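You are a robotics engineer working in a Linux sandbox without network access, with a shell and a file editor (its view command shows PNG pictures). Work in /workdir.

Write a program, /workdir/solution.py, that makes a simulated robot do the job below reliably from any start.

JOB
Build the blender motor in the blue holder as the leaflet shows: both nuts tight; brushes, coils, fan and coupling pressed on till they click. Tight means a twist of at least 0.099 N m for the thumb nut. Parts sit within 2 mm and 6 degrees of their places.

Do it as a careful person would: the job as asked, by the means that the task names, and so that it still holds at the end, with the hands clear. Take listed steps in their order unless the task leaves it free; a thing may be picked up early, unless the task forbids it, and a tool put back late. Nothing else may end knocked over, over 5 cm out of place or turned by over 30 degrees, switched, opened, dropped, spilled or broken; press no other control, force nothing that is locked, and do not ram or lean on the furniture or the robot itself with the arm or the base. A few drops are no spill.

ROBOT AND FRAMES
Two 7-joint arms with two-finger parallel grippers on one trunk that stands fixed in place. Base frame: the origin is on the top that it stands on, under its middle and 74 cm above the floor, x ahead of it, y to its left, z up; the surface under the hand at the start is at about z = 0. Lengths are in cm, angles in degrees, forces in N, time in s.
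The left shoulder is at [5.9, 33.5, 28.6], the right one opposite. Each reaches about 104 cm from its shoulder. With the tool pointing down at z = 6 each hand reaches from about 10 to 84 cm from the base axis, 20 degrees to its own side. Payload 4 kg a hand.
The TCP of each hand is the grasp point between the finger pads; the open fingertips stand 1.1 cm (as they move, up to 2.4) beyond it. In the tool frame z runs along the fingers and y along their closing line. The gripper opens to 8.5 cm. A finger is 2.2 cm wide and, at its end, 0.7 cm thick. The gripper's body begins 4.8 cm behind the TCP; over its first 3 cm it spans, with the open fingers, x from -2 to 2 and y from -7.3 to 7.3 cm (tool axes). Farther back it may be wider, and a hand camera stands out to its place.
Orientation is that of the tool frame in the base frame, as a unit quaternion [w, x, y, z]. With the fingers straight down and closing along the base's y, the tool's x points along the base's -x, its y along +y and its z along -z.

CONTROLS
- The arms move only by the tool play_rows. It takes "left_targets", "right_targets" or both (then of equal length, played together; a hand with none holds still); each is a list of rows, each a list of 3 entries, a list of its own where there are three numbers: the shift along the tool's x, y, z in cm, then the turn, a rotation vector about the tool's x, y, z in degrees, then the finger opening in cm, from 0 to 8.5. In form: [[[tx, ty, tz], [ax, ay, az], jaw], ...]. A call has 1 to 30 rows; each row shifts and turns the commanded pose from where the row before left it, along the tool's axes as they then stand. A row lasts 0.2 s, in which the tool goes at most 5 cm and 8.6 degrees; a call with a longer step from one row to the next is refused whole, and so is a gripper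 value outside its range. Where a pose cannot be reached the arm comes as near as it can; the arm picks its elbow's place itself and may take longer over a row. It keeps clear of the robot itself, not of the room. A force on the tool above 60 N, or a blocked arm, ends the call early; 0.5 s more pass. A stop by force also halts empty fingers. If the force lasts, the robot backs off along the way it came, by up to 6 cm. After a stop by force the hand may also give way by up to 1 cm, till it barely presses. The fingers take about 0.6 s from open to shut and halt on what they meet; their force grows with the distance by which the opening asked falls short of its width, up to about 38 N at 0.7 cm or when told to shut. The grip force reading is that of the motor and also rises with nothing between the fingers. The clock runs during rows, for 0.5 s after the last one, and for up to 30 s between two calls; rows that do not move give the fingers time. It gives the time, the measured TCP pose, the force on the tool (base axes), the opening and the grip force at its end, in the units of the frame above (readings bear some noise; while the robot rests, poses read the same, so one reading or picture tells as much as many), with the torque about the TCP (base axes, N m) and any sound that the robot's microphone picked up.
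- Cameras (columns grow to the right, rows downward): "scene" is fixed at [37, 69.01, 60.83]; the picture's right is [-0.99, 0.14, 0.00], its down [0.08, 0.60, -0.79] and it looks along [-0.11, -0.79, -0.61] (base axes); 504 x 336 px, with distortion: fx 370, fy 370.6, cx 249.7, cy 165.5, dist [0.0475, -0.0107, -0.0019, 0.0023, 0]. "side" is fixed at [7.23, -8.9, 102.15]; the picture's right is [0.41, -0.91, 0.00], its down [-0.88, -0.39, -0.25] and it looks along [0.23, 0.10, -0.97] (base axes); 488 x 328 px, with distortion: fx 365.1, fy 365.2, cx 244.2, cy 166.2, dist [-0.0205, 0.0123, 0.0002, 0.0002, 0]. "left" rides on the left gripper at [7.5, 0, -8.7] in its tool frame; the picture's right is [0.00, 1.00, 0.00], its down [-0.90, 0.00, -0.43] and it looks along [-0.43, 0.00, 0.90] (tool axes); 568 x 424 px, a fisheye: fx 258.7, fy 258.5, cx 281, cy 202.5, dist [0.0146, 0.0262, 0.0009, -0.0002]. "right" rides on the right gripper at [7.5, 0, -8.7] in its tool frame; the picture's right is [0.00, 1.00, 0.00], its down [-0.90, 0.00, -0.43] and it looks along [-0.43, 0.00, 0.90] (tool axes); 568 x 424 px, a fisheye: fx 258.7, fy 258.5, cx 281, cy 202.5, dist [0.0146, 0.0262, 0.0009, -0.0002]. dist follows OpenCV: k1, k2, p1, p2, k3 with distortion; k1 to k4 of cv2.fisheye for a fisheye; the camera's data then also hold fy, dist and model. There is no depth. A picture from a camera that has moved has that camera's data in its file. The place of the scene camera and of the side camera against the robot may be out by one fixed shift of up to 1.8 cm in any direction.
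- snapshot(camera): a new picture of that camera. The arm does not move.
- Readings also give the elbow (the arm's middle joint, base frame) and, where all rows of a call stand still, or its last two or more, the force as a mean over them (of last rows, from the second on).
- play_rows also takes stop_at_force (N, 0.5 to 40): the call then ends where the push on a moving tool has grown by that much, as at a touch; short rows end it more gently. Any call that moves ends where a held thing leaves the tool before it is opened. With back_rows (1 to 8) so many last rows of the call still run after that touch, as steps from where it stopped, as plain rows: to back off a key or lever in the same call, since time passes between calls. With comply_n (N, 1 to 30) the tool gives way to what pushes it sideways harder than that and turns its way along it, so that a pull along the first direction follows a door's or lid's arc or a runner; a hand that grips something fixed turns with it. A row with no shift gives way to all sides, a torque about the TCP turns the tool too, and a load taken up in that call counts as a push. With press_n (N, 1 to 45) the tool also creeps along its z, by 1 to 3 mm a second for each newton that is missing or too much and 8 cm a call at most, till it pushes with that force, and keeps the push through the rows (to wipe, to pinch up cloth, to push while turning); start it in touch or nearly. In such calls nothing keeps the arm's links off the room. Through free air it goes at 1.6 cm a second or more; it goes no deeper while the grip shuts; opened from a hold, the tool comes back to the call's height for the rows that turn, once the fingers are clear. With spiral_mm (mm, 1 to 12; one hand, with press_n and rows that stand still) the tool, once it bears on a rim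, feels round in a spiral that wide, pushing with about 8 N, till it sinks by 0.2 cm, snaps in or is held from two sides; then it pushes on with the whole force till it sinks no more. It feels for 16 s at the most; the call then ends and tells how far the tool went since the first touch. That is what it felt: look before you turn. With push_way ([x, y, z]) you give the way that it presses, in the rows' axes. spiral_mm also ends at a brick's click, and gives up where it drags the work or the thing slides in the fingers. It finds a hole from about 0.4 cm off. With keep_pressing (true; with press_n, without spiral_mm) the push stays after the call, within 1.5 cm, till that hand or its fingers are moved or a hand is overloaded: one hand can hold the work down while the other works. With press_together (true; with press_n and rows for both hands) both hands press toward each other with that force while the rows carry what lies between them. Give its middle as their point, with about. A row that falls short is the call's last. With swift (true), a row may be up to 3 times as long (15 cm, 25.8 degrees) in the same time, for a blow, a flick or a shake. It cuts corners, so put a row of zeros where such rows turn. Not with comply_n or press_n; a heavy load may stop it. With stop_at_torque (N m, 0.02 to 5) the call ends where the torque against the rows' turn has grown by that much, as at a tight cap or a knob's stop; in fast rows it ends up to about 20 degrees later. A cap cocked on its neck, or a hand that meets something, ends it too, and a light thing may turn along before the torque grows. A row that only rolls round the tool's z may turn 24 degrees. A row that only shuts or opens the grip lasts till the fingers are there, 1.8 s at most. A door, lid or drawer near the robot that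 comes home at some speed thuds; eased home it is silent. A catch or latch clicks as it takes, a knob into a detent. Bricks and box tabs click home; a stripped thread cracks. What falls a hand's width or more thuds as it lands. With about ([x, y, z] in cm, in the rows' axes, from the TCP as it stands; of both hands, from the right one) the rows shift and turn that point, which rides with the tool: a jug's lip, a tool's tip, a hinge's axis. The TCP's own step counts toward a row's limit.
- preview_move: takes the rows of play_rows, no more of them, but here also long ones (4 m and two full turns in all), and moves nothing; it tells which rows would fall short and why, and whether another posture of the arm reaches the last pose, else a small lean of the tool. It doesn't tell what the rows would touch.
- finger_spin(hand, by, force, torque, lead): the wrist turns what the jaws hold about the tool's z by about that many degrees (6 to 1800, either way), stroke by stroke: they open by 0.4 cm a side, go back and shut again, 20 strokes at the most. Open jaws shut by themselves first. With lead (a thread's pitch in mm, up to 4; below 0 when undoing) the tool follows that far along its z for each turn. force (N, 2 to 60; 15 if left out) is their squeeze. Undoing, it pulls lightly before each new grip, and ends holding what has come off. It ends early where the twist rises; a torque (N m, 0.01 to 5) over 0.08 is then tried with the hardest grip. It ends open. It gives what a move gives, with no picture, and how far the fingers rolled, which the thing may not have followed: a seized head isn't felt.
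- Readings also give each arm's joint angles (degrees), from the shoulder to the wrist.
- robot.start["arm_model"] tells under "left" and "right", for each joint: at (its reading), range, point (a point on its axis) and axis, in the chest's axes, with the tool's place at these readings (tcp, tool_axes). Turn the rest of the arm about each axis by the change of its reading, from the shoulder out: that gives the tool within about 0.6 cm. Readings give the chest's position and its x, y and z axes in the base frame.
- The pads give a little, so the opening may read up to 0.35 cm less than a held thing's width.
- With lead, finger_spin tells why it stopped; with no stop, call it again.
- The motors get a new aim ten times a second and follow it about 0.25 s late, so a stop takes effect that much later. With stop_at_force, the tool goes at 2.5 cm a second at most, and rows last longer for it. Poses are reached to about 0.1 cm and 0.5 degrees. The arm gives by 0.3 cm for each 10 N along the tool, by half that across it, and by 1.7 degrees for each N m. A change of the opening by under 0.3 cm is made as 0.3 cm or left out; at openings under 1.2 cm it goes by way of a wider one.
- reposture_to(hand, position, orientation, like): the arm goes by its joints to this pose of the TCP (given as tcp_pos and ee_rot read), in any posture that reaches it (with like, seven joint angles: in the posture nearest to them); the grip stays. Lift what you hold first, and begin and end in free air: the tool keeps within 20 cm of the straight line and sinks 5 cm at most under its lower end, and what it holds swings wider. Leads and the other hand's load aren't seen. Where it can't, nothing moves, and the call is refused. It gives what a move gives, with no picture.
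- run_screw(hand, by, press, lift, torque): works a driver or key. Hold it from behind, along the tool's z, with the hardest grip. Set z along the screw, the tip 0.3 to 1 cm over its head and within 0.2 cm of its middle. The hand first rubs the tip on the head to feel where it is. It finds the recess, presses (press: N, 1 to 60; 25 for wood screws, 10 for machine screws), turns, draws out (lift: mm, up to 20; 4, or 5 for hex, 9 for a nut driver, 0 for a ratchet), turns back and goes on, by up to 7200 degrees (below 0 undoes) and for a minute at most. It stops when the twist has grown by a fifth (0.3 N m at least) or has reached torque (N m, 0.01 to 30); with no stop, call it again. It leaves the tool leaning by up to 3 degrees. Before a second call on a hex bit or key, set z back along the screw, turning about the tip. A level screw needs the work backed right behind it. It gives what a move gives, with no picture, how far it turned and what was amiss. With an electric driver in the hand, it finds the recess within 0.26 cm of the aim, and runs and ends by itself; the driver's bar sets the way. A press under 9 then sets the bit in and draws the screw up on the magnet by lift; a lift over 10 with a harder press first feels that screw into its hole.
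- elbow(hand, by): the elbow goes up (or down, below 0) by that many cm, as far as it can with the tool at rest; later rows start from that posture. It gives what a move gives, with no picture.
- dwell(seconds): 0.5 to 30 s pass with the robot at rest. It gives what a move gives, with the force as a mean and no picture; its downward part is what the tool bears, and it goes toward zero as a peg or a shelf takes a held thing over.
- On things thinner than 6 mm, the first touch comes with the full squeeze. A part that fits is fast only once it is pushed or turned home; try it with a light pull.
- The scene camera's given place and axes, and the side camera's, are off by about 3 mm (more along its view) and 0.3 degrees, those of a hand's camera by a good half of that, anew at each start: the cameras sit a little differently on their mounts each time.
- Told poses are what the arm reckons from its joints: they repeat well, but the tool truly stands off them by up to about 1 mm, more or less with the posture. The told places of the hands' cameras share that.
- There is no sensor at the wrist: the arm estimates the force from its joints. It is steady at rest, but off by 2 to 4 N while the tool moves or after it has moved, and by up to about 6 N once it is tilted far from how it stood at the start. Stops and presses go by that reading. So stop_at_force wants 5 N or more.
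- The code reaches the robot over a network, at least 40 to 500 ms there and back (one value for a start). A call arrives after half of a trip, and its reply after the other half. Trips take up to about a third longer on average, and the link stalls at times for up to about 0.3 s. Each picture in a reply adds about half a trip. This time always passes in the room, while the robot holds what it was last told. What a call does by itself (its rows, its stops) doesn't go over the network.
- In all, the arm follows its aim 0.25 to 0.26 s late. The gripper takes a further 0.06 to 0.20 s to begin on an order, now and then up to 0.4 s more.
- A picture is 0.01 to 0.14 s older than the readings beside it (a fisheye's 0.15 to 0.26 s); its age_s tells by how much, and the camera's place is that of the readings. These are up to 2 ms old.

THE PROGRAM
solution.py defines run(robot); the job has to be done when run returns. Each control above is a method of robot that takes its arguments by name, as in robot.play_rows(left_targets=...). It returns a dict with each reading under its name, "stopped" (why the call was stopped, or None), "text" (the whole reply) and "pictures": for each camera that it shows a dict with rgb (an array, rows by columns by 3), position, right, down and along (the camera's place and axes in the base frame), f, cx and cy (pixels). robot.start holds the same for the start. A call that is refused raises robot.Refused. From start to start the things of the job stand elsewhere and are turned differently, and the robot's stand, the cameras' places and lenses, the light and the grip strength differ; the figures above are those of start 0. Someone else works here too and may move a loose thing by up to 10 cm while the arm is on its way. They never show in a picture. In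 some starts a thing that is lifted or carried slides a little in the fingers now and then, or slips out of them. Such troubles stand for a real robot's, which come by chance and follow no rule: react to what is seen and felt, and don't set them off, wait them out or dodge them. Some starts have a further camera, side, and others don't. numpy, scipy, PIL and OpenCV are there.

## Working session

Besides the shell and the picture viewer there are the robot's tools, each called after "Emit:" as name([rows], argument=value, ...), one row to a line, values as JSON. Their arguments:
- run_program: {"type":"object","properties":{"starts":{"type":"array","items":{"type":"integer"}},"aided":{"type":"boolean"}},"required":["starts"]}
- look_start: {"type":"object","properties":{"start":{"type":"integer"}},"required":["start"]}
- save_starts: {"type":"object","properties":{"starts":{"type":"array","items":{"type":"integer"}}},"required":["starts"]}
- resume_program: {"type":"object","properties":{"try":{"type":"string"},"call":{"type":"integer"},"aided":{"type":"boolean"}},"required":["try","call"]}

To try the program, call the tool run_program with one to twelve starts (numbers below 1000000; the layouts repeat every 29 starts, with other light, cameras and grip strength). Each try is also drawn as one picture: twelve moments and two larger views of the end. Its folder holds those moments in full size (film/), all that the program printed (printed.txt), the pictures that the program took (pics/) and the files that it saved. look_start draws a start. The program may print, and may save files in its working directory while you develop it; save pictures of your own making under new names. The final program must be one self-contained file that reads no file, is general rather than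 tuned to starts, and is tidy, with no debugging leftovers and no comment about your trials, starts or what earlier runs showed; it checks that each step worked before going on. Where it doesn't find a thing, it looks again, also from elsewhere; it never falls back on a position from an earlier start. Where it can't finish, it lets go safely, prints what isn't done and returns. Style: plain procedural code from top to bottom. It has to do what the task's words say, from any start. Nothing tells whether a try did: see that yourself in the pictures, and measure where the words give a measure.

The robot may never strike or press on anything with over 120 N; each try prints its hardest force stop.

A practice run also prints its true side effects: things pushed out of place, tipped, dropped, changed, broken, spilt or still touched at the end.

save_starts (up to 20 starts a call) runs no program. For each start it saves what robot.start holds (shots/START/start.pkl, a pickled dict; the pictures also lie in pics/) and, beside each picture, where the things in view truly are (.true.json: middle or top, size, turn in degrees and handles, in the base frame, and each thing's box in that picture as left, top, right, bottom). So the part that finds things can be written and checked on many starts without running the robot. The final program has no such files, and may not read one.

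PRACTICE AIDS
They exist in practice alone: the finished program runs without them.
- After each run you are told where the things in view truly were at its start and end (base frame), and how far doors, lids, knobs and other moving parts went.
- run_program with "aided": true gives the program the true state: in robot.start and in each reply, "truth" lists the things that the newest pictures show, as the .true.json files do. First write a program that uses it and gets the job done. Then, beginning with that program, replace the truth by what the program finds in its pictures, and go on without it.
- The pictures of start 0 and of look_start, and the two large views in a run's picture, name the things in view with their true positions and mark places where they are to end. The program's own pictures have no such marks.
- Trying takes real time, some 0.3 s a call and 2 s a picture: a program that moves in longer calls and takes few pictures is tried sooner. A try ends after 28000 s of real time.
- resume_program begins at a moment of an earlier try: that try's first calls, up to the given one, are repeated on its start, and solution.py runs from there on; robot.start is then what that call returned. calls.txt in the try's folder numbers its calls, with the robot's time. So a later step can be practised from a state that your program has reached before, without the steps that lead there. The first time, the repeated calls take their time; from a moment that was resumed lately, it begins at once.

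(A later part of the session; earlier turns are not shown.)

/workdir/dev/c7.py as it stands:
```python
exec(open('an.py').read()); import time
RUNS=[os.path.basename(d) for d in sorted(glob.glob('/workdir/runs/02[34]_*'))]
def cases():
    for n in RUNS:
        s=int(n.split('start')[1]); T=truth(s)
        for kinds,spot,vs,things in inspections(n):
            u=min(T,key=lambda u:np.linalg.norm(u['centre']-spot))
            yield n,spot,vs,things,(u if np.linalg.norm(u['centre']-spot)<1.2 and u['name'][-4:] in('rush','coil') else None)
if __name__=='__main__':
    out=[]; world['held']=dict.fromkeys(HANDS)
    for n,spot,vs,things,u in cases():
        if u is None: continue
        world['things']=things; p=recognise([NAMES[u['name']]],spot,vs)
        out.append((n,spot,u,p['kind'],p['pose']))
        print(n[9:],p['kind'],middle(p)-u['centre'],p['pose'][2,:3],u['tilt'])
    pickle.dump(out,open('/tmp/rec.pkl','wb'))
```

```bash
cd /workdir/dev; cat m3_parts.py m4_fit.py
```

```text
STUD = 2.25         # the studs stand this far either side of the motor's axis, along its x
SLOT = 1.85         # the brushes' slots, along its y
SOCKET = 2.15       # the coils' holes, along its y


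def bore(radius, x=0.0, y=0.0, bottom=-1.0):
    return disc(radius, bottom, 20, HOLE, x, y)


def tray(material):
    return box(11.45, 10.88, 0, 1.7, material) + box(10.92, 10.35, 0.4, 9, HOLE)


SHAPES = {
    'holder': make_shape(box(6.12, 3.76, 0, 0.6, STEEL) + box(4.57, 3.77, 0, 1.1, BLUE, radius=0.3)
                         + disc(2.39, 0.7, 1.1, STEEL) + both(disc(0.63, 0.7, 1.1, STEEL, STUD))
                         + disc(1.38, 1.0, 1.65, STEEL, sharp=False) + disc(1.09, 1.1, 9, HOLE, sharp=False)
                         + both(disc(0.24, 1.0, 9.0, IRON, STUD) + disc(0.255, 9.0, 9.75, WHITE, STUD)), 0.15),
    'stand': make_shape(box(10.44, 2.2, 0, 1.9, CREAM, radius=0.25) + bore(0.43, bottom=0.7)
                        + sum((box(0.28, 0.43, 1.2, 9, HOLE, -x) + bore(0.27, x, bottom=1.2) for x in (4.77, 8.75)), []), 0.2),
    'blue tray': make_shape(tray(SKY), 0.4),
    'white tray': make_shape(tray(WHITE), 0.4),
    'leaflet': make_shape(box(21, 14.85, -0.4, 0, CREAM), 0.8),
    'backdrop': make_shape(box(110, 40, 0, 26, WHITE, y=63), 3.0),
    'trunk': make_shape(disc(4.8, 0, 4.2, WHITE) + disc(3.0, 4, 12, DARK) + box(9.8, 2.6, 7.4, 10.1, DARK, -1.2, radius=2)
                        + box(6, 2, 10, 45, DARK, -4, radius=2) + disc(5.2, 0, 34, WHITE, 6, 33) + disc(5.2, 0, 34, WHITE, 6, -33), 0.8),
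    'bearing': make_shape(disc(1.05, 0, 0.75, STEEL) + disc(0.9, 0, 0.75, RED) + disc(0.6, 0, 0.75, STEEL) + bore(0.43)),
    'long spacer': make_shape(disc(0.57, 0, 2.0, DARK) + bore(0.28)),
    'short spacer': make_shape(disc(0.56, 0, 1.0, WHITE) + bore(0.28)),
    'stator': make_shape(disc(2.8, 0.8, 3.4, IRON) + both(box(3, 1, -1, 9, HOLE, y=3.31) + bore(0.28, STUD)) + bore(1.51)
                         + both(box(1.15, 0.35, 0, 4.2, COPPER, y=1.92, radius=0.2, sharp=False))),
    'rotor': make_shape(disc(0.4, 0, 9.85, STEEL) + disc(0.29, 9, 12, STEEL) + disc(1.2, 1.6, 5.9, COPPER, sharp=False)
                        + disc(1.43, 2.4, 5.12, IRON) + disc(0.79, 5.9, 7.68, BRASS)),
    'plate': make_shape(disc(2.85, 0, 0.4, BROWN) + bore(0.97) + both(bore(0.28, STUD) + box(0.28, 0.43, -1, 9, HOLE, y=SLOT))),
    'brush': make_shape(box(0.255, 0.4, 0, 0.6, DARK) + box(0.6, 0.8, 0.5, 0.83, DARK) + box(0.6, 0.73, 0.83, 1.58, BRASS)
                        + both(box(0.3, 0.06, 0.9, 1.45, DARK, y=0.78, sharp=False))),
    'bridge': make_shape(both(disc(0.64, 0, 1.9, STEEL, STUD)) + box(STUD, 0.64, 1.4, 1.9, STEEL) + box(0.8, 2.8, 1.4, 1.9, STEEL)
                         + disc(1.6, 1.4, 1.9, STEEL) + disc(1.38, 1.4, 2.3, STEEL, sharp=False) + disc(1.09, 1.9, 9, HOLE, sharp=False)
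                         + bore(0.48) + both(bore(0.28, STUD) + bore(0.27, y=SOCKET))),
    'nut': make_shape(disc(0.45, 0, 0.4, BRASS, sharp=False) + disc(0.66, 0.3, 1.4, BRASS) + bore(0.25)),
    'coil': make_shape(disc(0.25, 0.03, 0.6, DARK) + disc(0.61, 0.49, 0.79, DARK) + disc(0.61, 1.84, 2.08, DARK) + disc(0.6, 0.79, 1.84, COPPER)),
    'fan': make_shape(disc(2.2, 0, 0.1, DARK) + disc(0.68, 0, 1.0, DARK) + bore(0.32)
                      + sum((box(2.2, 0.05, 0, 0.98, DARK, yaw=yaw) for yaw in range(0, 180, 30)), [])),
    'coupling': make_shape(disc(1.0, 0, 1.05, ORANGE) + disc(0.5, 0, 1.83, ORANGE) + disc(0.32, -1, 1.0, HOLE)
                           + sum((box(0.89, 0.11, 0, 1.83, ORANGE, yaw=yaw) for yaw in range(0, 180, 60)), [])),
}

# What stands in each fixture, and where.
CONTENTS = {
    'leaflet': [],
    'blue tray': [(kind, 6.45 * column, 6.15 * row, 0.4)
                  for row, kinds in zip((-1, 0, 1), [('bearing', 'long spacer', 'short spacer')] * 2 + [('nut', 'nut', 'coupling')])
                  for column, kind in zip((-1, 0, 1), kinds)],
    'white tray': [('stator', -5, -4.75, 0.4), ('plate', 5, -4.75, 1.1), ('bridge', -5, 4.75, 0.4), ('fan', 5, 4.75, 0.4)],
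    'stand': [('rotor', 0, 0, 0.7)],
    'holder': [],
}
TWO_FOLD = ('stator', 'plate', 'brush', 'bridge')
EITHER_WAY_UP = ('bearing', 'long spacer', 'short spacer', 'stator', 'plate')
ATTITUDES = [np.eye(4), turn(Y, 90), turn(X, 90), turn(X, 180)]       # the ways in which a part can lie
BULKY = ('trunk', 'leaflet', 'backdrop')
LEANING = shift(z=0.5) @ turn(X, 60) @ shift(y=14.85)       # the leaflet, from the middle of its lower edge

# The gripper is drawn in the plane in which its fingers move: the shape's x, y, z are the tool's y, z, x.
GRIPPER_AXES = frame(axes=np.array([Y, Z, X]).T)


def fingertips(opening):
    """How far the fingertips stand beyond the TCP."""
    return np.sqrt(5.85 ** 2 - (opening / 2 - 0.5) ** 2) - 3.43


def link(a, b, half_width, half_depth):
    (x, y), span = np.add(a, b) / 2, np.subtract(b, a)
    return box(np.hypot(*span) / 2 + half_width, half_width, -half_depth, half_depth, DARK, x, y, heading(span), half_width)


@lru_cache(None)
def gripper(opening):
    """The shape of the hand at an opening."""
    face, tip = opening / 2, fingertips(opening)
    bend = np.arcsin((face - 0.5) / 5.85)
    elbow = np.array([3.06, -8.4]) + 3.2 * np.array([np.cos(0.6 - bend), np.sin(0.6 - bend)])
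    prisms = []
    for side in np.array([[1, 1], [-1, 1]]):
        inner, outer = side * [face + 0.85, tip - 4.45], side * [face + 2.56, tip - 5.1]
        for half, short in ((1.1, 0.3), (0.97, 0.1), (0.78, 0)):
            prisms += box(0.34, 1.75, -half, half, WHITE, side[0] * (face + 0.34), tip - short - 1.75)
        prisms += box(0.32, 2.0, -0.72, 0.72, DARK, side[0] * (face + 1.0), tip - 2.6)
        prisms += link(inner, outer, 0.65, 1.4) + link(side * [1.27, -7.75], inner, 0.62, 1.95) + link(outer, side * elbow, 0.65, 1.4)
    for half, front, back, low, high in ((3.6, -4.8, -8, -1.6, 1.6), (6.6, -6.5, -9.8, -2, 2), (3.9, -7.8, -14, -3.8, 3.8),
                                         (2.0, -8.3, -12.3, -6.1, 10.1), (4.6, -13.8, -18.5, -4.6, 8.4)):
        prisms += box(half, (front - back) / 2, low, high, DARK, y=(front + back) / 2, radius=0.5)
    return make_shape(prisms, 0.3)


def pads(opening):
    """The finger pads in detail, as the hand's camera sees them: the shape's x, y, z are the tool's z, x, y."""
    prisms, tip = [], fingertips(opening)
    for side in (1, -1):
        rubber, backing, knuckle = (sorted(side * (opening / 2 + np.array(layer))) for layer in ((0, 0.165), (0.165, 0.65), (0.3, 2.5)))
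        for layer, material in ((rubber, DARK), (backing, WHITE)):
            prisms += box(1.0, 1.1, *layer, material, tip - 1.0, radius=0.5) + box(1.2, 1.1, *layer, material, tip - 2.54)
        prisms += box(1.5, 1.05, *knuckle, DARK, tip - 5.0, -0.3, sharp=False)
    return make_shape(prisms)


# ---------------------------------------------------------------- fitting a shape's edges to pictures

GAMMA = 2.2


def middle(thing):
    return apply(thing['pose'], thing['shape']['middle'])


def hidden(points, eye, things):
    """Which points lie behind one of the things, seen from eye."""
    result = np.zeros(len(points), bool)
    ways, lengths = unit(eye - points), np.linalg.norm(eye - points, axis=1)
    for thing in things:
        if thing.get('kind') == 'backdrop':
            continue
        shape, offset, to_local = thing['shape'], middle(thing) - points, inverse(thing['pose'])
        along = np.maximum((offset * ways).sum(1), 0)
        index = np.flatnonzero(~result & (np.linalg.norm(offset - along[:, None] * ways, axis=1) < shape['reach']))
        gone, end = np.maximum(along - shape['reach'], 0.06), np.minimum(along + shape['reach'], lengths - 3)
        while len(index):
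            room = gap(shape, apply(to_local, points[index] + gone[index, None] * ways[index]))
            result[index] = room < -0.012
            gone[index] += np.maximum(room, np.minimum(0.06 + 0.15 * gone[index], 0.25))
            index = index[~result[index] & (gone[index] < end[index])]
    return result


def in_picture(view, points):
    pixels = project(view, points)
    height, width = view['image'].shape[:2]
    inside = (pixels > 4).all(-1) & (pixels < [width - 5, height - 5]).all(-1)
    return inside & (np.linalg.norm(pixels - view['centre'], axis=-1) < 1.05 * view['focal'][0])


def visible_edges(shape, pose, view, others):
    """The shape's edge points that the view shows."""
    eye = view['pose'][:3, 3]
    edges = shape['edges']
    facing = (unit(apply(inverse(pose), eye) - edges[:, :3]) * edges[:, 6:9]).sum(1)
    edges = edges[np.abs(facing) <= edges[:, 9]]
    points = apply(pose, edges[:, :3])
    keep = in_picture(view, points) & (np.abs((unit(eye - points) * (edges[:, 3:6] @ pose[:3, :3].T)).sum(1)) < 0.95)
    keep[keep] = ~hidden(points[keep], eye, [{'shape': shape, 'pose': pose}] + others + view['hand'])
    return edges[keep]


def edge_profiles(view, points, tangents, reach):
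    """Pixels and normals of edge points, and how steeply the picture changes across them, every half pixel."""
    pixels = project(view, points)
    along = unit(project(view, points + 0.02 * tangents) - pixels)
    across = along[:, ::-1] * [1, -1]
    offsets = np.arange(-reach - 1, reach + 1.01, 0.5)[:, None, None] * across[:, None, None]
    lines = pixels[:, None, None] + offsets + np.array([[-0.8], [0], [0.8]]) * along[:, None, None]
    light = (np.maximum(sample(view['image'], lines), 0) ** GAMMA).mean(2)
    steepness = np.linalg.norm(light[:, 2:] - light[:, :-2], axis=-1)
    return pixels, across, steepness / (GAMMA * (light.mean((1, 2))[:, None] + 0.01) ** (1 - 1 / GAMMA))


def nearest_steps(profiles):
    """For each profile the offset in pixels of its likeliest step, and how clear that is."""
    before, here, after = profiles[:, :-2], profiles[:, 1:-1], profiles[:, 2:]
    offsets = (np.arange(here.shape[1]) - here.shape[1] // 2) / 2
    merit = np.where((here >= before) & (here > after), np.sqrt(here) * np.exp(-(offsets / offsets[-1]) ** 2), 0)
    pick = np.arange(len(profiles)), merit.argmax(1)
    bend = np.minimum(before[pick] - 2 * here[pick] + after[pick], -1e-6)
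    offsets = offsets[pick[1]] + np.clip(0.25 * (before[pick] - after[pick]) / bend, -0.25, 0.25)
    return offsets, (merit[pick] > 0) * here[pick] ** 2 / (here[pick] ** 2 + 0.025 ** 2)


def best_trial(slopes, profiles, slack):
    """Of many small moves, the one that puts most edge points on steps."""
    stride, centre = len(slopes) // 500 + 1, profiles.shape[1] // 2
    slopes, profiles = slopes[::stride], profiles[::stride]
    peaks = np.pad((profiles / (maximum_filter1d(profiles, 7) + 0.025)) ** 2, ((0, 0), (1, 1)))
    random, step = np.random.default_rng(0), np.zeros((1, 6))
    for spread in (1.3, 0.5, 0.2):
        trials = np.concatenate([step, np.repeat(step, 1500 // len(step), 0) + spread * slack * random.normal(size=(1500, 6))])
        columns = np.clip(np.rint(2 * trials @ slopes.T).astype(int) + centre + 1, 0, 2 * centre + 2)
        scores = peaks[np.arange(len(peaks)), columns].mean(1) - 0.004 * ((trials / slack) ** 2).sum(1)
        step = trials[np.argsort(-scores)[:10]]
    return step[0]


def fit(shape, pose, views, slack, others=(), reach=8, axes=np.eye(3)):
    """Moves the shape till its edges lie on those in the views. Returns the pose and the share of edges that match.

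    slack tells how far it is expected to be off, along the given axes and then round them; reach is the same in pixels.
    """
    slack = np.concatenate([slack[:3], np.radians(slack[3:])]) + 1e-5
    pivot, start, total = apply(pose, shape['middle']), pose, np.zeros(6)
    for stage, reach in enumerate((reach, 2, 1.5, 1.5)):
        if stage < 2:
            seen = [(view, visible_edges(shape, pose, view, list(others))) for view in views]
            seen = [(view, edges) for view, edges in seen if len(edges) > 8]
            if not seen:
                return start, 0.0
        slopes, profiles = [], []
        for view, edges in seen:
            points = apply(pose, edges[:, :3])
            pixels, across, profile = edge_profiles(view, points, edges[:, 3:6] @ pose[:3, :3].T, reach)
            gradient = np.stack([((project(view, points + 1e-3 * axis) - pixels) * across).sum(1) for axis in axes.T], 1) * 1e3
            slopes.append(np.hstack([gradient, np.cross((points - pivot) @ axes, gradient)]))
            profiles.append(profile)
        slopes, profiles = np.concatenate(slopes), np.concatenate(profiles)
        if stage == 0:
            step = best_trial(slopes, profiles, slack)
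        else:
            (offsets, clear), step = nearest_steps(profiles), np.zeros(6)
            for scale in reach * np.array([0.6, 0.4, 0.3, 0.3]):
                weighted = slopes.T * clear / (1 + ((offsets - slopes @ step) / scale) ** 2) ** 2
                step = np.linalg.solve(weighted @ slopes + np.diag(slack ** -2), weighted @ offsets - total / slack ** 2)
        total += step
        pose = frame(pivot + axes @ total[:3]) @ turn(axes @ total[3:], np.degrees(1)) @ frame(-pivot) @ start
    return pose, np.mean(clear * np.exp(-((offsets - slopes @ step) / 0.8) ** 2))
```

```bash
cd /workdir/dev; cat m5_arm.py
```

```text
# ---------------------------------------------------------------- the arms' geometry

HANDS = ('left', 'right')
SIDE = {'left': 1, 'right': -1}
SIGNS = {'left': np.array([-1, 1, 1, 1, 1, 1, 1]), 'right': np.array([1, 1, -1, 1, -1, 1, -1])}
LOWEST, HIGHEST = np.array([-175, -126, -175, 2, -175, -117, -175]), np.array([175, 126, 175, 145, 175, 117, 175])
UPPER_ARM, FOREARM, HAND = 42.08, 31.44, 30.95
SWIVELS = np.arange(-65, 66, 10)
DOWN = turn(Y, 180)

# What the program knows: the robot, its last reading, the things on the bench, and for each hand the pose and
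# opening last asked for, its camera's correction and what it holds.
world = {}


class Trouble(Exception):
    """A step did not work."""


def shoulder(hand):
    return np.array([6, 33 * SIDE[hand], 28.58])


def euler_zyz(axes):
    return np.degrees([np.arctan2(axes[:, 1, 2], axes[:, 0, 2]), np.arccos(np.clip(axes[:, 2, 2], -1, 1)),
                       np.arctan2(axes[:, 2, 1], -axes[:, 2, 0])]).T


def postures(hand, pose):
    """Joint angles that reach the pose: for each swivel of the elbow, and both ways of the shoulder and the wrist."""
    to_wrist = pose[:3, 3] - HAND * pose[:3, 2] - shoulder(hand)
    span, line = np.linalg.norm(to_wrist), unit(to_wrist)
    if not 25.3 < span < 72.6:
        return None
    up, swivels = unit(Z - line[2] * line), np.radians(SWIVELS)[:, None]
    along = (span ** 2 + UPPER_ARM ** 2 - FOREARM ** 2) / (2 * span)
    elbows = along * line + np.sqrt(UPPER_ARM ** 2 - along ** 2) * (np.cos(swivels) * up + np.sin(swivels) * np.cross(line, up))
    upper, fore = unit(elbows), unit(to_wrist - elbows)
    hinge = unit(np.cross(upper, fore))
    first = euler_zyz(np.stack([np.cross(hinge, upper), hinge, upper], 2))
    last = euler_zyz(np.stack([np.cross(hinge, fore), hinge, fore], 1) @ pose[:3, :3] * [-1, -1, 1])
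    bend = np.degrees(np.arccos((upper * fore).sum(1)))[:, None]
    ways = [[three, three * [1, -1, 1] + [180, 0, 180]] for three in (first, last)]
    return wrap(np.vstack([np.hstack([a, bend, b]) for a in ways[0] for b in ways[1]]) * SIGNS[hand])


def best_posture(hand, poses):
    """The strain of the easiest posture that passes through all the poses, and its joint angles at each of them."""
    options = [postures(hand, pose) for pose in poses]
    if any(option is None for option in options):
        return np.inf, None
    options = np.array(options)
    margin = np.minimum(options - LOWEST, HIGHEST - options)
    strain = ((np.maximum(30 - margin, 0) / 20) ** 2).sum(2) + ((options[..., [0, 2, 4, 6]] / [170, 170, 140, 300]) ** 2).sum(2)
    strain = strain.max(0) + (np.tile(SWIVELS, 4) / 50) ** 2
    strain[(margin.min((0, 2)) < 3) | (np.abs(np.diff(options, axis=0)) > 60).any((0, 2))] = np.inf
    return strain.min(), options[:, strain.argmin()]


def arm_at(hand, joints):
    """The elbow, the wrist and the tool's pose at these joint angles."""
    joints = joints * SIGNS[hand]
    upper = Rotation.from_euler('ZYZ', joints[:3], degrees=True).as_matrix()
    fore = upper @ turn(Y, joints[3])[:3, :3]
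    axes = fore @ Rotation.from_euler('ZYZ', joints[4:], degrees=True).as_matrix() * [-1, -1, 1]
    elbow = shoulder(hand) + UPPER_ARM * upper[:, 2]
    wrist = elbow + FOREARM * fore[:, 2]
    return elbow, wrist, frame(wrist + HAND * axes[:, 2], axes)


# ---------------------------------------------------------------- keeping clear

def new_thing(kind, pose):
    return {'kind': kind, 'shape': SHAPES[kind], 'pose': pose}


def hand_at(pose, opening):
    return {'shape': gripper(round(opening, 1)), 'pose': pose @ GRIPPER_AXES}


def standing(*but):
    """The things that are not in a hand."""
    left_out = list(but) + list(world['held'].values())
    return [thing for thing in world['things'] if not any(thing is other for other in left_out)]


def loose(*but):
    """The parts that are neither in a hand nor in the motor."""
    return [thing for thing in standing(*but) if thing['kind'] in GRIPS and 'place' not in thing]


def forget(part):
    """Notes that a part is no longer where it was."""
    log('forget', part['kind'], middle(part))  #dbg
    world['things'] = [thing for thing in world['things'] if thing is not part]
    world['last seen'].append(middle(part) * [1, 1, 0] + Z)


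def lowest(body):
    return (body['shape']['skin'] @ body['pose'][2, :3]).min() + body['pose'][2, 3]


def clearance(body, things, enough=1.5):
    """How far a body is from the bench and the things, as far as that is under enough."""
    least = min(enough, lowest(body))
    for thing in things:
        if gap(body['shape'], apply(inverse(body['pose']), middle(thing))) < thing['shape']['reach'] + least:
            for one, other in ((body, thing), (thing, body)):
                points = apply(inverse(other['pose']) @ one['pose'], one['shape']['skin'])
                points = points[(np.abs(points - other['shape']['middle']) < other['shape']['half'] + max(least, 0)).all(1)]
                least = gap(other['shape'], points).min(initial=least)
        if least < 0:
            break
    return least


def arm_clearance(hand, joints):
    """How far the forearm and the wrist are from the bench and from what stands on it."""
    elbow, wrist, pose = arm_at(hand, joints)
    points = np.concatenate([np.linspace(elbow, wrist, 8), np.linspace(wrist, apply(pose, -18 * Z), 4)])
    gaps = [gap(thing['shape'], apply(inverse(thing['pose']), points)).min() for thing in standing() if thing['kind'] in BULKY]
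    return min(gaps + [points[:, 2].min() - 3]) - 5


def carried_clearance(hand, pose, enough):
    """The clearance of the hand and its load at a pose."""
    least, load = clearance(hand_at(pose, opening(hand)), standing(), enough), world['held'][hand]
    return least if load is None else clearance({'shape': load['shape'], 'pose': pose @ load['in hand']}, standing(), least)


# ---------------------------------------------------------------- moving

def tool(hand):
    reading = world['reading']
    return frame(reading[hand + '_tcp_pos'], Rotation.from_quat(np.roll(reading[hand + '_ee_rot'], -1)).as_matrix())


def opening(hand):
    return min(max(world['reading'][hand + '_gripper_width'], 0.0), 8.5)


def act(control, **arguments):
    """Calls one of the robot's controls, and keeps track of what the hands hold."""
    reply = world['reading'] = getattr(world['robot'], control)(**arguments)
    log_act(control, arguments, reply)  #dbg
    world['clicked'] |= any(sound in str(reply.get('heard')) for sound in ('snap', 'click'))
    for hand, load in world['held'].items():
        if load is not None:
            load['pose'] = tool(hand) @ load['in hand']
            if opening(hand) < load['width'] - 0.55:
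                world['held'][hand], world['aim'][hand] = None, tool(hand)
                forget(load)
                raise Trouble('the %s slipped out' % load['kind'])
    return reply


def play(hand, steps, **options):
    """Plays rows of shift and turn with the opening last asked for."""
    rows = [[list(map(float, move)), list(map(float, spin)), float(world['jaw'][hand])] for move, spin in steps]
    return act('play_rows', **{hand + '_targets': rows}, **options)


def still(count):
    return [((0, 0, 0), (0, 0, 0))] * count


def set_jaw(hand, width):
    world['jaw'][hand] = min(width, 8.5)
    play(hand, still(2))


def glide(hand, goal, step=2.5, **options):
    """Moves the tool to goal in a straight line. Returns whether it got there without a stop."""
    start = world['aim'][hand]
    way, spin = goal[:3, 3] - start[:3, 3], rotation_between(start, goal)
    count = int(max(np.linalg.norm(way) / step, np.linalg.norm(spin) / 7)) + 1
    steps = [(way @ (start @ turn(spin, k / count))[:3, :3] / count, spin / count) for k in range(count)] + still(1)
    for first in range(0, len(steps), 30):
        if play(hand, steps[first:first + 30], **options)['stopped']:
            share = np.clip((tool(hand)[:3, 3] - start[:3, 3]) @ way / (way @ way + 1e-9), 0, 1)
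            goal = frame(share * way) @ start @ turn(spin, share)
            break
    astray = distance(tool(hand), goal) > 0.5 or np.linalg.norm(rotation_between(tool(hand), goal)) > 3
    world['aim'][hand] = tool(hand) if astray else goal
    return not (astray or world['reading']['stopped'])


def reposture(hand, joints, goal):
    quaternion = np.roll(Rotation.from_matrix(goal[:3, :3]).as_quat(), 1)
    try:
        reply = act('reposture_to', hand=hand, position=goal[:3, 3].tolist(), orientation=quaternion.tolist(), like=joints.tolist())
    except world['robot'].Refused as refusal:
        log('refused', refusal)  #dbg
        return False
    arrived = not reply['stopped'] and distance(tool(hand), goal) < 0.5
    world['aim'][hand] = goal if arrived else tool(hand)
    return arrived


def raised(hand, pose, height, way=Z):
    """The pose lifted along a way to a height, and drawn toward the middle of the arm's range if it is out of reach there."""
    lifted = frame(way / way[2] * max(height - pose[2, 3], 0)) @ pose
    outward = (lifted[:3, 3] - HAND * lifted[:3, 2] - shoulder(hand)) * [1, 1, 0]
    inward = unit(outward) * (1 if np.linalg.norm(outward) < 35 else -1)
    options = [frame(inward * amount) @ lifted for amount in range(0, 30, 2)]
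    return min(options, key=lambda option: min(best_posture(hand, [option])[0], 99) + 0.3 * distance(option, lifted))


def line_is_clear(hand, start, goal):
    way, count = goal[:3, 3] - start[:3, 3], int(distance(start, goal) / 1.5)
    return all(carried_clearance(hand, frame(way * k / count) @ start, 0.3) > 0.2 for k in range(1, count + 1))


def way_up(hand, pose, height):
    """A pose at a height to which the hand has a clear, straight way from this pose, or None."""
    for way in (Z, Z - 2 * pose[:3, 2], Z + 0.6 * X, Z + 0.6 * Y, Z - 0.6 * Y, Z - 0.6 * X):
        lifted = raised(hand, pose, height, way)
        if line_is_clear(hand, pose, lifted):
            return lifted
    return None


def swing_is_clear(hand, start, goal):
    """Whether the arm can go straight from one set of joint angles to another with room to spare."""
    lowest = min(arm_at(hand, joints)[2][2, 3] for joints in (start, goal)) - 4
    for joints in np.linspace(start, goal, int(np.abs(goal - start).max() / 5) + 3):
        pose = arm_at(hand, joints)[2]
        if pose[2, 3] < lowest or arm_clearance(hand, joints) < 1 or carried_clearance(hand, pose, 2.5) < 2:
            return False
    return True


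def travel(hand, poses):
    """Takes the tool over everything to the first pose, in a posture that also suits the others."""
    other = HANDS[hand == 'left']
    if distance(tool(other), parking(other)) > 3 and distance(poses[0], parking(hand)) > 3:
        travel(other, [parking(other)])
    for height in (0, 20, 28, 36, 44, 50):
        here, there = way_up(hand, world['aim'][hand], height), way_up(hand, poses[0], height)
        if there is None or (here is None and height < 50):
            continue
        here = raised(hand, world['aim'][hand], height) if here is None else here
        strain, joints = best_posture(hand, [there] + poses)
        if strain == np.inf:
            strain, joints = best_posture(hand, [there])
        now, nearby = np.array(world['reading'][hand + '_joint angles']), postures(hand, here)
        if nearby is not None and height:
            now = nearby[np.abs(nearby - now).max(1).argmin()]
        if strain == np.inf or not (height == 50 or swing_is_clear(hand, now, joints[0])):
            continue
        if distance(here, world['aim'][hand]) > 0.1:
            glide(hand, here, 4.0)
        if reposture(hand, joints[0], there) and (distance(there, poses[0]) < 0.1 or glide(hand, poses[0], 4.0)):
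            return
    raise Trouble('the %s hand found no way' % hand)


def parking(hand):
    return shift(12, 66 * SIDE[hand], 42) @ turn(Z, 80 * SIDE[hand]) @ DOWN


# ---------------------------------------------------------------- looking

def look(hand):
    """A view from the hand's camera."""
    picture = world['robot'].snapshot(camera=hand)['pictures'][hand]
    view = {'image': picture['rgb'].astype(np.float32) / 255, 'pose': tool(hand) @ world['mount'][hand],
            'focal': np.array([picture['f'], picture['fy']]), 'centre': np.array([picture['cx'], picture['cy']]),
            'dist': picture['dist'], 'tool': tool(hand), 'opening': opening(hand), 'hand': [hand_at(tool(hand), opening(hand))]}
    view['unblocked'] = unblocked(view, [thing for thing in standing() if thing['kind'] == 'leaflet'])
    log_view(hand, view)  #dbg
    return view


def calibrate(hand, views):
    """Finds from the finger pads in its pictures how far the camera sits off its told place, and puts the views right."""
    offsets = []
    for view in views:
        told, bare = view['tool'] @ inverse(GRIPPER_AXES), {**view, 'hand': []}
        trials = [fit(pads(view['opening']), frame(depth * view['pose'][:3, 2]) @ told, [bare], [0.14] * 3 + [0] * 3, reach=12) for depth in (-0.3, 0, 0.3)]
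        seen, quality = max(trials, key=lambda trial: trial[1])
        offsets.append((told - seen)[:3, 3] @ view['tool'][:3, :3])
        log('calibrate', hand, offsets[-1], quality)  #dbg
    world['mount'][hand] = frame(np.median(offsets, 0)) @ world['mount'][hand]
    for view in views:
        view['pose'] = view['tool'] @ world['mount'][hand]
```

```bash
cd /workdir/dev; cat m7_grasp.py m8_look.py p1.py
```

```text
# ---------------------------------------------------------------- choosing a grip
# A grip is the frame between two faces of a part, with y along the closing line; the width there; and half the faces' size.

def across(width, breadth, bottom, top, yaw=0):
    return turn(Z, yaw) @ shift(z=(bottom + top) / 2), width, breadth, (top - bottom) / 2


def end_to_end(length, radius):
    return shift(z=length / 2) @ turn(X, 90), length, radius, radius


# A part's first grip is the one to fit it with.
GRIPS = {
    'bearing': [across(2.1, 0, 0, 0.75), end_to_end(0.75, 0.7)],
    'long spacer': [across(1.14, 0, 0, 2.0), end_to_end(2.0, 0.4)],
    'short spacer': [across(1.12, 0, 0, 1.0), end_to_end(1.0, 0.4)],
    'stator': [across(4.7, 1.0, 1.4, 3.4), across(5.6, 0, 1.4, 3.4, 90)],
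    'rotor': [across(0.8, 0, 7.9, 9.85), across(2.86, 0, 2.4, 5.1)],
    'plate': [across(5.7, 0, 0, 0.4), across(5.7, 0, 0, 0.4, 90)],
    'brush': [across(1.2, 0.7, 0.5, 1.58, 90), across(1.68, 0.4, 0.7, 1.5), end_to_end(1.58, 0.25)],
    'bridge': [across(5.6, 0.7, 1.4, 1.9), across(5.76, 0, 0.4, 1.9, 90)],
    'nut': [across(1.32, 0, 0.3, 1.4), end_to_end(1.4, 0.3)],
    'coil': [across(1.2, 0, 0.5, 2.08), end_to_end(2.08, 0.18)],
    'fan': [across(4.4, 0, 0, 1.0)],
    'coupling': [across(2.0, 0, 0, 1.05), end_to_end(1.83, 0.6)],
}
TILTS = sorted({wrap(quarter + sign * tilt) for quarter in (0, 90, 180, 270) for sign in (1, -1) for tilt in (0, 12, 22, 30, 38, 45)})
OFFSETS = (0, -0.2, 0.2, -0.45, 0.45, -0.75, 0.75)
PLAY = 0.9          # by how much the fingers stand wider than a part that they go round
BACK_OFF = 6.0      # how far from a part the hand begins its approach


def twins(kind):
    """The turns that leave a part looking the same."""
    return np.array([turn(Z, yaw) for yaw in range(0, 360, 180 if kind in TWO_FOLD else 30 if kind == 'fan' else 15)])


@lru_cache(None)
def holds(kind, number, tilt, offset):
    """The tool's poses in the part's frame, from a deep bite to a shallow one, each with the share of the faces that it covers."""
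    centre, width, breadth, height = GRIPS[kind][number]
    sideways, up = np.meshgrid(np.linspace(-breadth, breadth, 5), np.linspace(-height, height, 15))
    points = apply(inverse(turn(Y, tilt) @ DOWN), np.column_stack([sideways.ravel(), 0 * up.ravel(), up.ravel()]))[:, [0, 2, 1]]
    options = []
    for bite in np.arange(min(points[:, 1].max(), 1.2) + 0.36, -0.8, -0.12):
        pad = np.array(box(1.1, 1.75, -1, 1, DARK, offset, bite - 1.75, radius=0.5))
        covered = np.clip(-prism_depths(pad, points) / 0.25, 0, 1).mean()
        hold = centre @ turn(Y, tilt) @ DOWN @ shift(offset, 0, bite - fingertips(width))
        hand = hand_at(hold, width + 0.3)
        if covered > 0.25 and gap(hand['shape'], apply(inverse(hand['pose']), SHAPES[kind]['skin'])).min() > 0:
            options.append((hold, covered))
    return options


def approach(pose):
    return [pose @ shift(z=-BACK_OFF), pose]


def hand_fits(pose, widths, things):
    """Whether the fingers can get to this pose at the wider opening, and close there to the narrower one."""
    checks = ((0, widths[0]), (0, widths[1] + 0.2), (1, widths[1] + 0.2), (2.5, widths[1]), (BACK_OFF, widths[1]))
    return all(clearance(hand_at(pose @ shift(z=-back), width), things, 0.11) > 0.1 for back, width in checks)


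def reachable(places, hold, most_lean):
    """Of a part's places, those where the tool, at this hold, points down and closes most nearly level; and how far it leans."""
    slopes = (places @ hold)[:, 2, :3]
    leans = np.degrees(np.arccos(np.clip(-slopes[:, 2], -1, 1)))
    usable = (leans < most_lean) & (np.abs(slopes[:, 1]) < 0.6)
    usable &= np.abs(slopes[:, 1]) < np.abs(slopes[usable, 1]).min(initial=1) + 0.1
    return places[usable], leans[usable].min(initial=np.inf)


def best_stance(hand, places, options, widths, things, bound):
    """Of the places of a part, the cheapest for the hand to hold it at: its cost, the place and the deepest hold that fits."""
    stances = [best_posture(hand, approach(place @ options[0][0])) for place in places]
    best = bound, None, None
    for index in np.argsort([strain for strain, _ in stances]):
        (strain, joints), place = stances[index], places[index]
        if strain + 4 * (1 - options[0][1]) < best[0] and arm_clearance(hand, joints[-1]) > 1 and hand_fits(place @ options[-1][0], widths, things):
            depth = next(depth for depth, (hold, _) in enumerate(options) if hand_fits(place @ hold, widths, things))
            best = min(best, (strain + 4 * (1 - options[depth][1]), place, depth), key=lambda stance: stance[0])
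    return best


def plan_move(part, goals, numbers, most_lean=61, offsets=OFFSETS, play=PLAY, skews=(0,)):
    """The best way to take the part from where it lies to one of the goals with one of the grips, or None.

    A skew is a turn that the closing fingers give to the part.
    """
    kind, things, centre, ways = part['kind'], standing(part), frame(middle(part)), []
    poses = np.concatenate([centre @ turn(Z, skew) @ inverse(centre) @ part['pose'] @ twins(kind) for skew in skews])
    for number, tilt in product(numbers, TILTS) if len(goals) else ():
        direction, width = GRIPS[kind][number][0] @ turn(Y, tilt) @ DOWN, GRIPS[kind][number][1]
        (starts, first_lean), (ends, last_lean) = reachable(poses, direction, 61), reachable(np.array(goals), direction, most_lean)
        for offset in offsets if len(starts) and len(ends) else ():
            options = [(hold, covered) for hold, covered in holds(kind, number, tilt, offset)
                       if min(lowest(hand_at(places[0] @ hold, width)) for places in (starts, ends)) > 0.1]
            if options:
                ways.append((number + (first_lean + last_lean) / 12 + abs(offset), starts, ends, options, (width, width + play), (number, tilt, offset)))
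    best, plan = 30.0, None
    for (cost, starts, ends, options, widths, dbg), hand in product(sorted(ways, key=lambda way: way[0]), HANDS):
        least = 4 * (1 - options[0][1])
        if cost + 2 * least < best:
            first, start, depth = best_stance(hand, starts, options, widths, things, best - cost - least)
            if start is not None:
                second, goal, shallower = best_stance(hand, ends, options[depth:], widths, things, best - cost - first)
                if goal is not None:
                    best = cost + first + second
                    plan = {'hand': hand, 'twin': inverse(part['pose']) @ start, 'goal': goal, 'hold': options[depth + shallower][0], 'widths': widths}
                    plan['dbg'] = (best, *dbg, options[depth + shallower][1], play)  #dbg
    log('plan', kind, plan and (plan['hand'], np.array(plan['dbg']), 'to', plan['goal'][:3, 3].round(0), plan['goal'][2, :3].round(1)))  #dbg
    return plan


def easy_to_turn(part, place, things):
    """Whether a part that lies at this place can be reached with the tool leaning halfway toward its top."""
    toward_top = heading(place[:3, 2] if abs(place[2, 2]) < 0.5 else place[:3, 0])
    pose = frame(apply(place, part['shape']['middle'])) @ turn(Z, toward_top) @ turn(Y, 52) @ DOWN @ shift(z=-3)
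    stances = [(hand, *best_posture(hand, approach(pose))) for hand in HANDS]
    return (any(strain < 2 and arm_clearance(hand, joints[0]) > 3 for hand, strain, joints in stances)
            and all(clearance(hand_at(there, 3), things) > 0.4 for there in approach(pose)))


def free_places(part, attitude):
    """Poses in an attitude on the bare mat, with much room round them and near both the part and the holder."""
    spots, things = bench_grid(3, 1).reshape(-1, 3), standing(part)
    spots = spots[(np.abs(spots[:, :2] - [45, 0]) < [27, 40]).all(1)]
    room = np.min([gap(thing['shape'], apply(inverse(thing['pose']), spots)) - 4 * (thing['kind'] in BULKY) for thing in things], 0)
    detour = sum(np.linalg.norm(spots - middle(thing), axis=1) for thing in (part, world['holder']))
    costs, places = np.where(room > part['shape']['reach'] + 2, 0.15 * detour - np.minimum(room, 8), np.inf), []
    resting = frame(-apply(attitude, part['shape']['middle']) * [1, 1, 0] - Z * lowest({**part, 'pose': attitude})) @ attitude
    while len(places) < 36 and costs.min() < np.inf:
        spot = spots[costs.argmin()]
        turned = [shift(*spot[:2]) @ turn(Z, yaw) @ resting for yaw in range(0, 360, 30)]
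        places += [place for place in turned if attitude[2, 2] > 0.5 or easy_to_turn(part, place, things)]
        costs[np.linalg.norm(spots - spot, axis=1) < 10] = np.inf
    return places


def upright_places(part):
    """Where a part can be stood upright: the rotor in its stand, the others on the mat."""
    if part['kind'] == 'rotor':
        return list(world['stand']['pose'] @ shift(*CONTENTS['stand'][0][1:]) @ twins('rotor'))
    return free_places(part, np.eye(4))


def plan_regrip(part):
    """A move after which the part is easier to fit: stood upright, else turned toward that, else taken to where there is room."""
    numbers = range(len(GRIPS[part['kind']]))
    plan = plan_move(part, upright_places(part), numbers)
    if plan is None and part['pose'][2, 2] < -0.3:
        plan = plan_move(part, free_places(part, turn(Y, 90)) + free_places(part, turn(Y, -90)), numbers)
    if plan is None:
        places = free_places(part, max(ATTITUDES + [turn(Y, -90), turn(X, -90)], key=lambda attitude: attitude[2, :3] @ part['pose'][2, :3]))
        plan = plan_move(part, places, numbers) or plan_move(part, places, numbers, play=0.4, skews=(0, 8, -8, 16, -16))
    return plan


# ---------------------------------------------------------------- looking for things

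STATIONS = [(20, 22, 0), (36, 14, 0), (54, 22, 0), (70, 14, 25)]       # ahead, aside and tilt of the tool for a survey


def survey(stations, height):
    """Views of the whole bench, for each hand."""
    views = {hand: [] for hand in HANDS}
    for hand in HANDS:
        set_jaw(hand, 8.5)
        for ahead, aside, tilt in stations:
            travel(hand, [shift(ahead, aside * SIDE[hand], height) @ turn(Y, -tilt) @ turn(Z, 180) @ DOWN])
            views[hand].append(look(hand))
    return views


def refit(thing, views, slack, reach=8):
    """Corrects a thing's pose if its edges show in the views. Returns whether they do."""
    pose, quality = fit(thing['shape'], thing['pose'], views, slack, standing(thing), reach)
    log('fit', thing['kind'], [v['id'] for v in views], pose[:3, 3], 'moved', (pose - thing['pose'])[:3, 3], rotation_between(thing['pose'], pose), 'q', quality)  #dbg
    if quality > 0.35:
        thing['pose'] = pose
    return quality > 0.35


def find_fixtures(views):
    """Finds the leaflet, the trays, the stand and the holder, and the parts that stand in them."""
    for kind in CONTENTS:
        pose, quality = find_fixture(kind, views)
        world['things'].append(new_thing(kind, pose))
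        if kind == 'leaflet':
            foot = pose @ inverse(LEANING)
            for view in views:
                view['unblocked'] = unblocked(view, world['things'][-1:])
            world['things'].append(new_thing('backdrop', frame(foot[:3, 3]) @ turn(Z, 90 * round(heading(foot[:3, 0]) / 90))))
        for name, *place in CONTENTS[kind]:
            part = new_thing(name, pose @ shift(*place))
            if refit(part, views, [0.2, 0.2, 0.03, 0, 0, 3 * (name in TWO_FOLD)], 4):
                world['things'].append(part)


def vantage(spot):
    """A hand, and three poses of it from which its camera sees a spot closely and from different sides."""
    options, things = [], standing()
    for hand, depth, yaw, tilt in product(HANDS, (15, 20, 26, 33), range(0, 360, 30), (0, 20, -20, 35)):
        poses = [frame(spot) @ turn(Z, yaw) @ turn(Y, tilt) @ DOWN @ frame(-world['mount'][hand][:3, 3] - depth * np.array(way))
                 for way in ((-0.4, 0.5, 1), (0.15, 0, 1.1), (-0.4, -0.5, 1))]
        strain, joints = best_posture(hand, poses)
        options.append((strain + 0.4 * depth + 0.05 * abs(tilt), hand, poses, joints))
    best = 99, None, None
    for cost, hand, poses, joints in sorted(options, key=lambda option: option[0]):
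        if cost >= best[0]:
            break
        cost += 4 * sum(hidden(spot[None] + 0.5 * Z, (pose @ world['mount'][hand])[:3, 3], things)[0] for pose in poses)
        if cost < best[0] and all(clearance(hand_at(pose, 8.5), things) > 1.2 and arm_clearance(hand, angles) > 1 for pose, angles in zip(poses, joints)):
            best = cost, hand, poses
    log('vantage', spot, best[:2])  #dbg
    return best[1:]


def inspect(kinds, spot):
    """Looks closely at a spot for a part of one of these kinds, and notes it if it is there."""
    hand, poses = vantage(spot)
    if hand is None:
        return None
    views = []
    set_jaw(hand, 8.5)
    for index in range(len(poses)):
        travel(hand, poses[index:])
        views.append(look(hand))
    for thing in standing():
        if thing['kind'] not in BULKY and gap(thing['shape'], apply(inverse(thing['pose']), spot)) < 3:
            refit(thing, views, [0.15, 0.15, 0.05, 0, 0, 0.5], 6)
    log_inspect(kinds, spot, views)  #dbg
    part = recognise(kinds, spot, views)
    if part is not None:
        world['things'].append(part)
    return part


exec(open('c7.py').read().replace("__main__","x"))
import time
def log(*a): pass
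world['held']=dict.fromkeys(HANDS)
for n in RUNS:
    if len(sys.argv)>1 and n.split('start')[1] not in sys.argv[1].split(','): continue
    kinds,spot,vs,things=inspections(n)[-1]
    things=[t for t in things if t['kind'] not in('brush','coil')]+[new_thing(k,at_rest(k,p)) for m,_,u,k,p in pickle.load(open('/tmp/rec.pkl','rb')) if m==n]
    world['things']=things; world['holder']=[t for t in things if t['kind']=='holder'][0]
    for p in things:
        if p['kind'] in('brush','coil'):
            t0=time.time(); print(n[9:],p['kind'],middle(p).round(0)[:2],end=': '); old=p['pose']
            for k in range(5):
                plan=plan_regrip(p)
                if not plan: print('NONE',end=' '); break
                print(plan['hand'][0],'%.0f g%d t%d o%.1f c%.2f p%.1f'%plan['dbg'],end=' > '); p['pose']=plan['goal']
                if p['pose'][2,2]>0.9: break
            p['pose']=old; print(' %.0fs'%(time.time()-t0))
```

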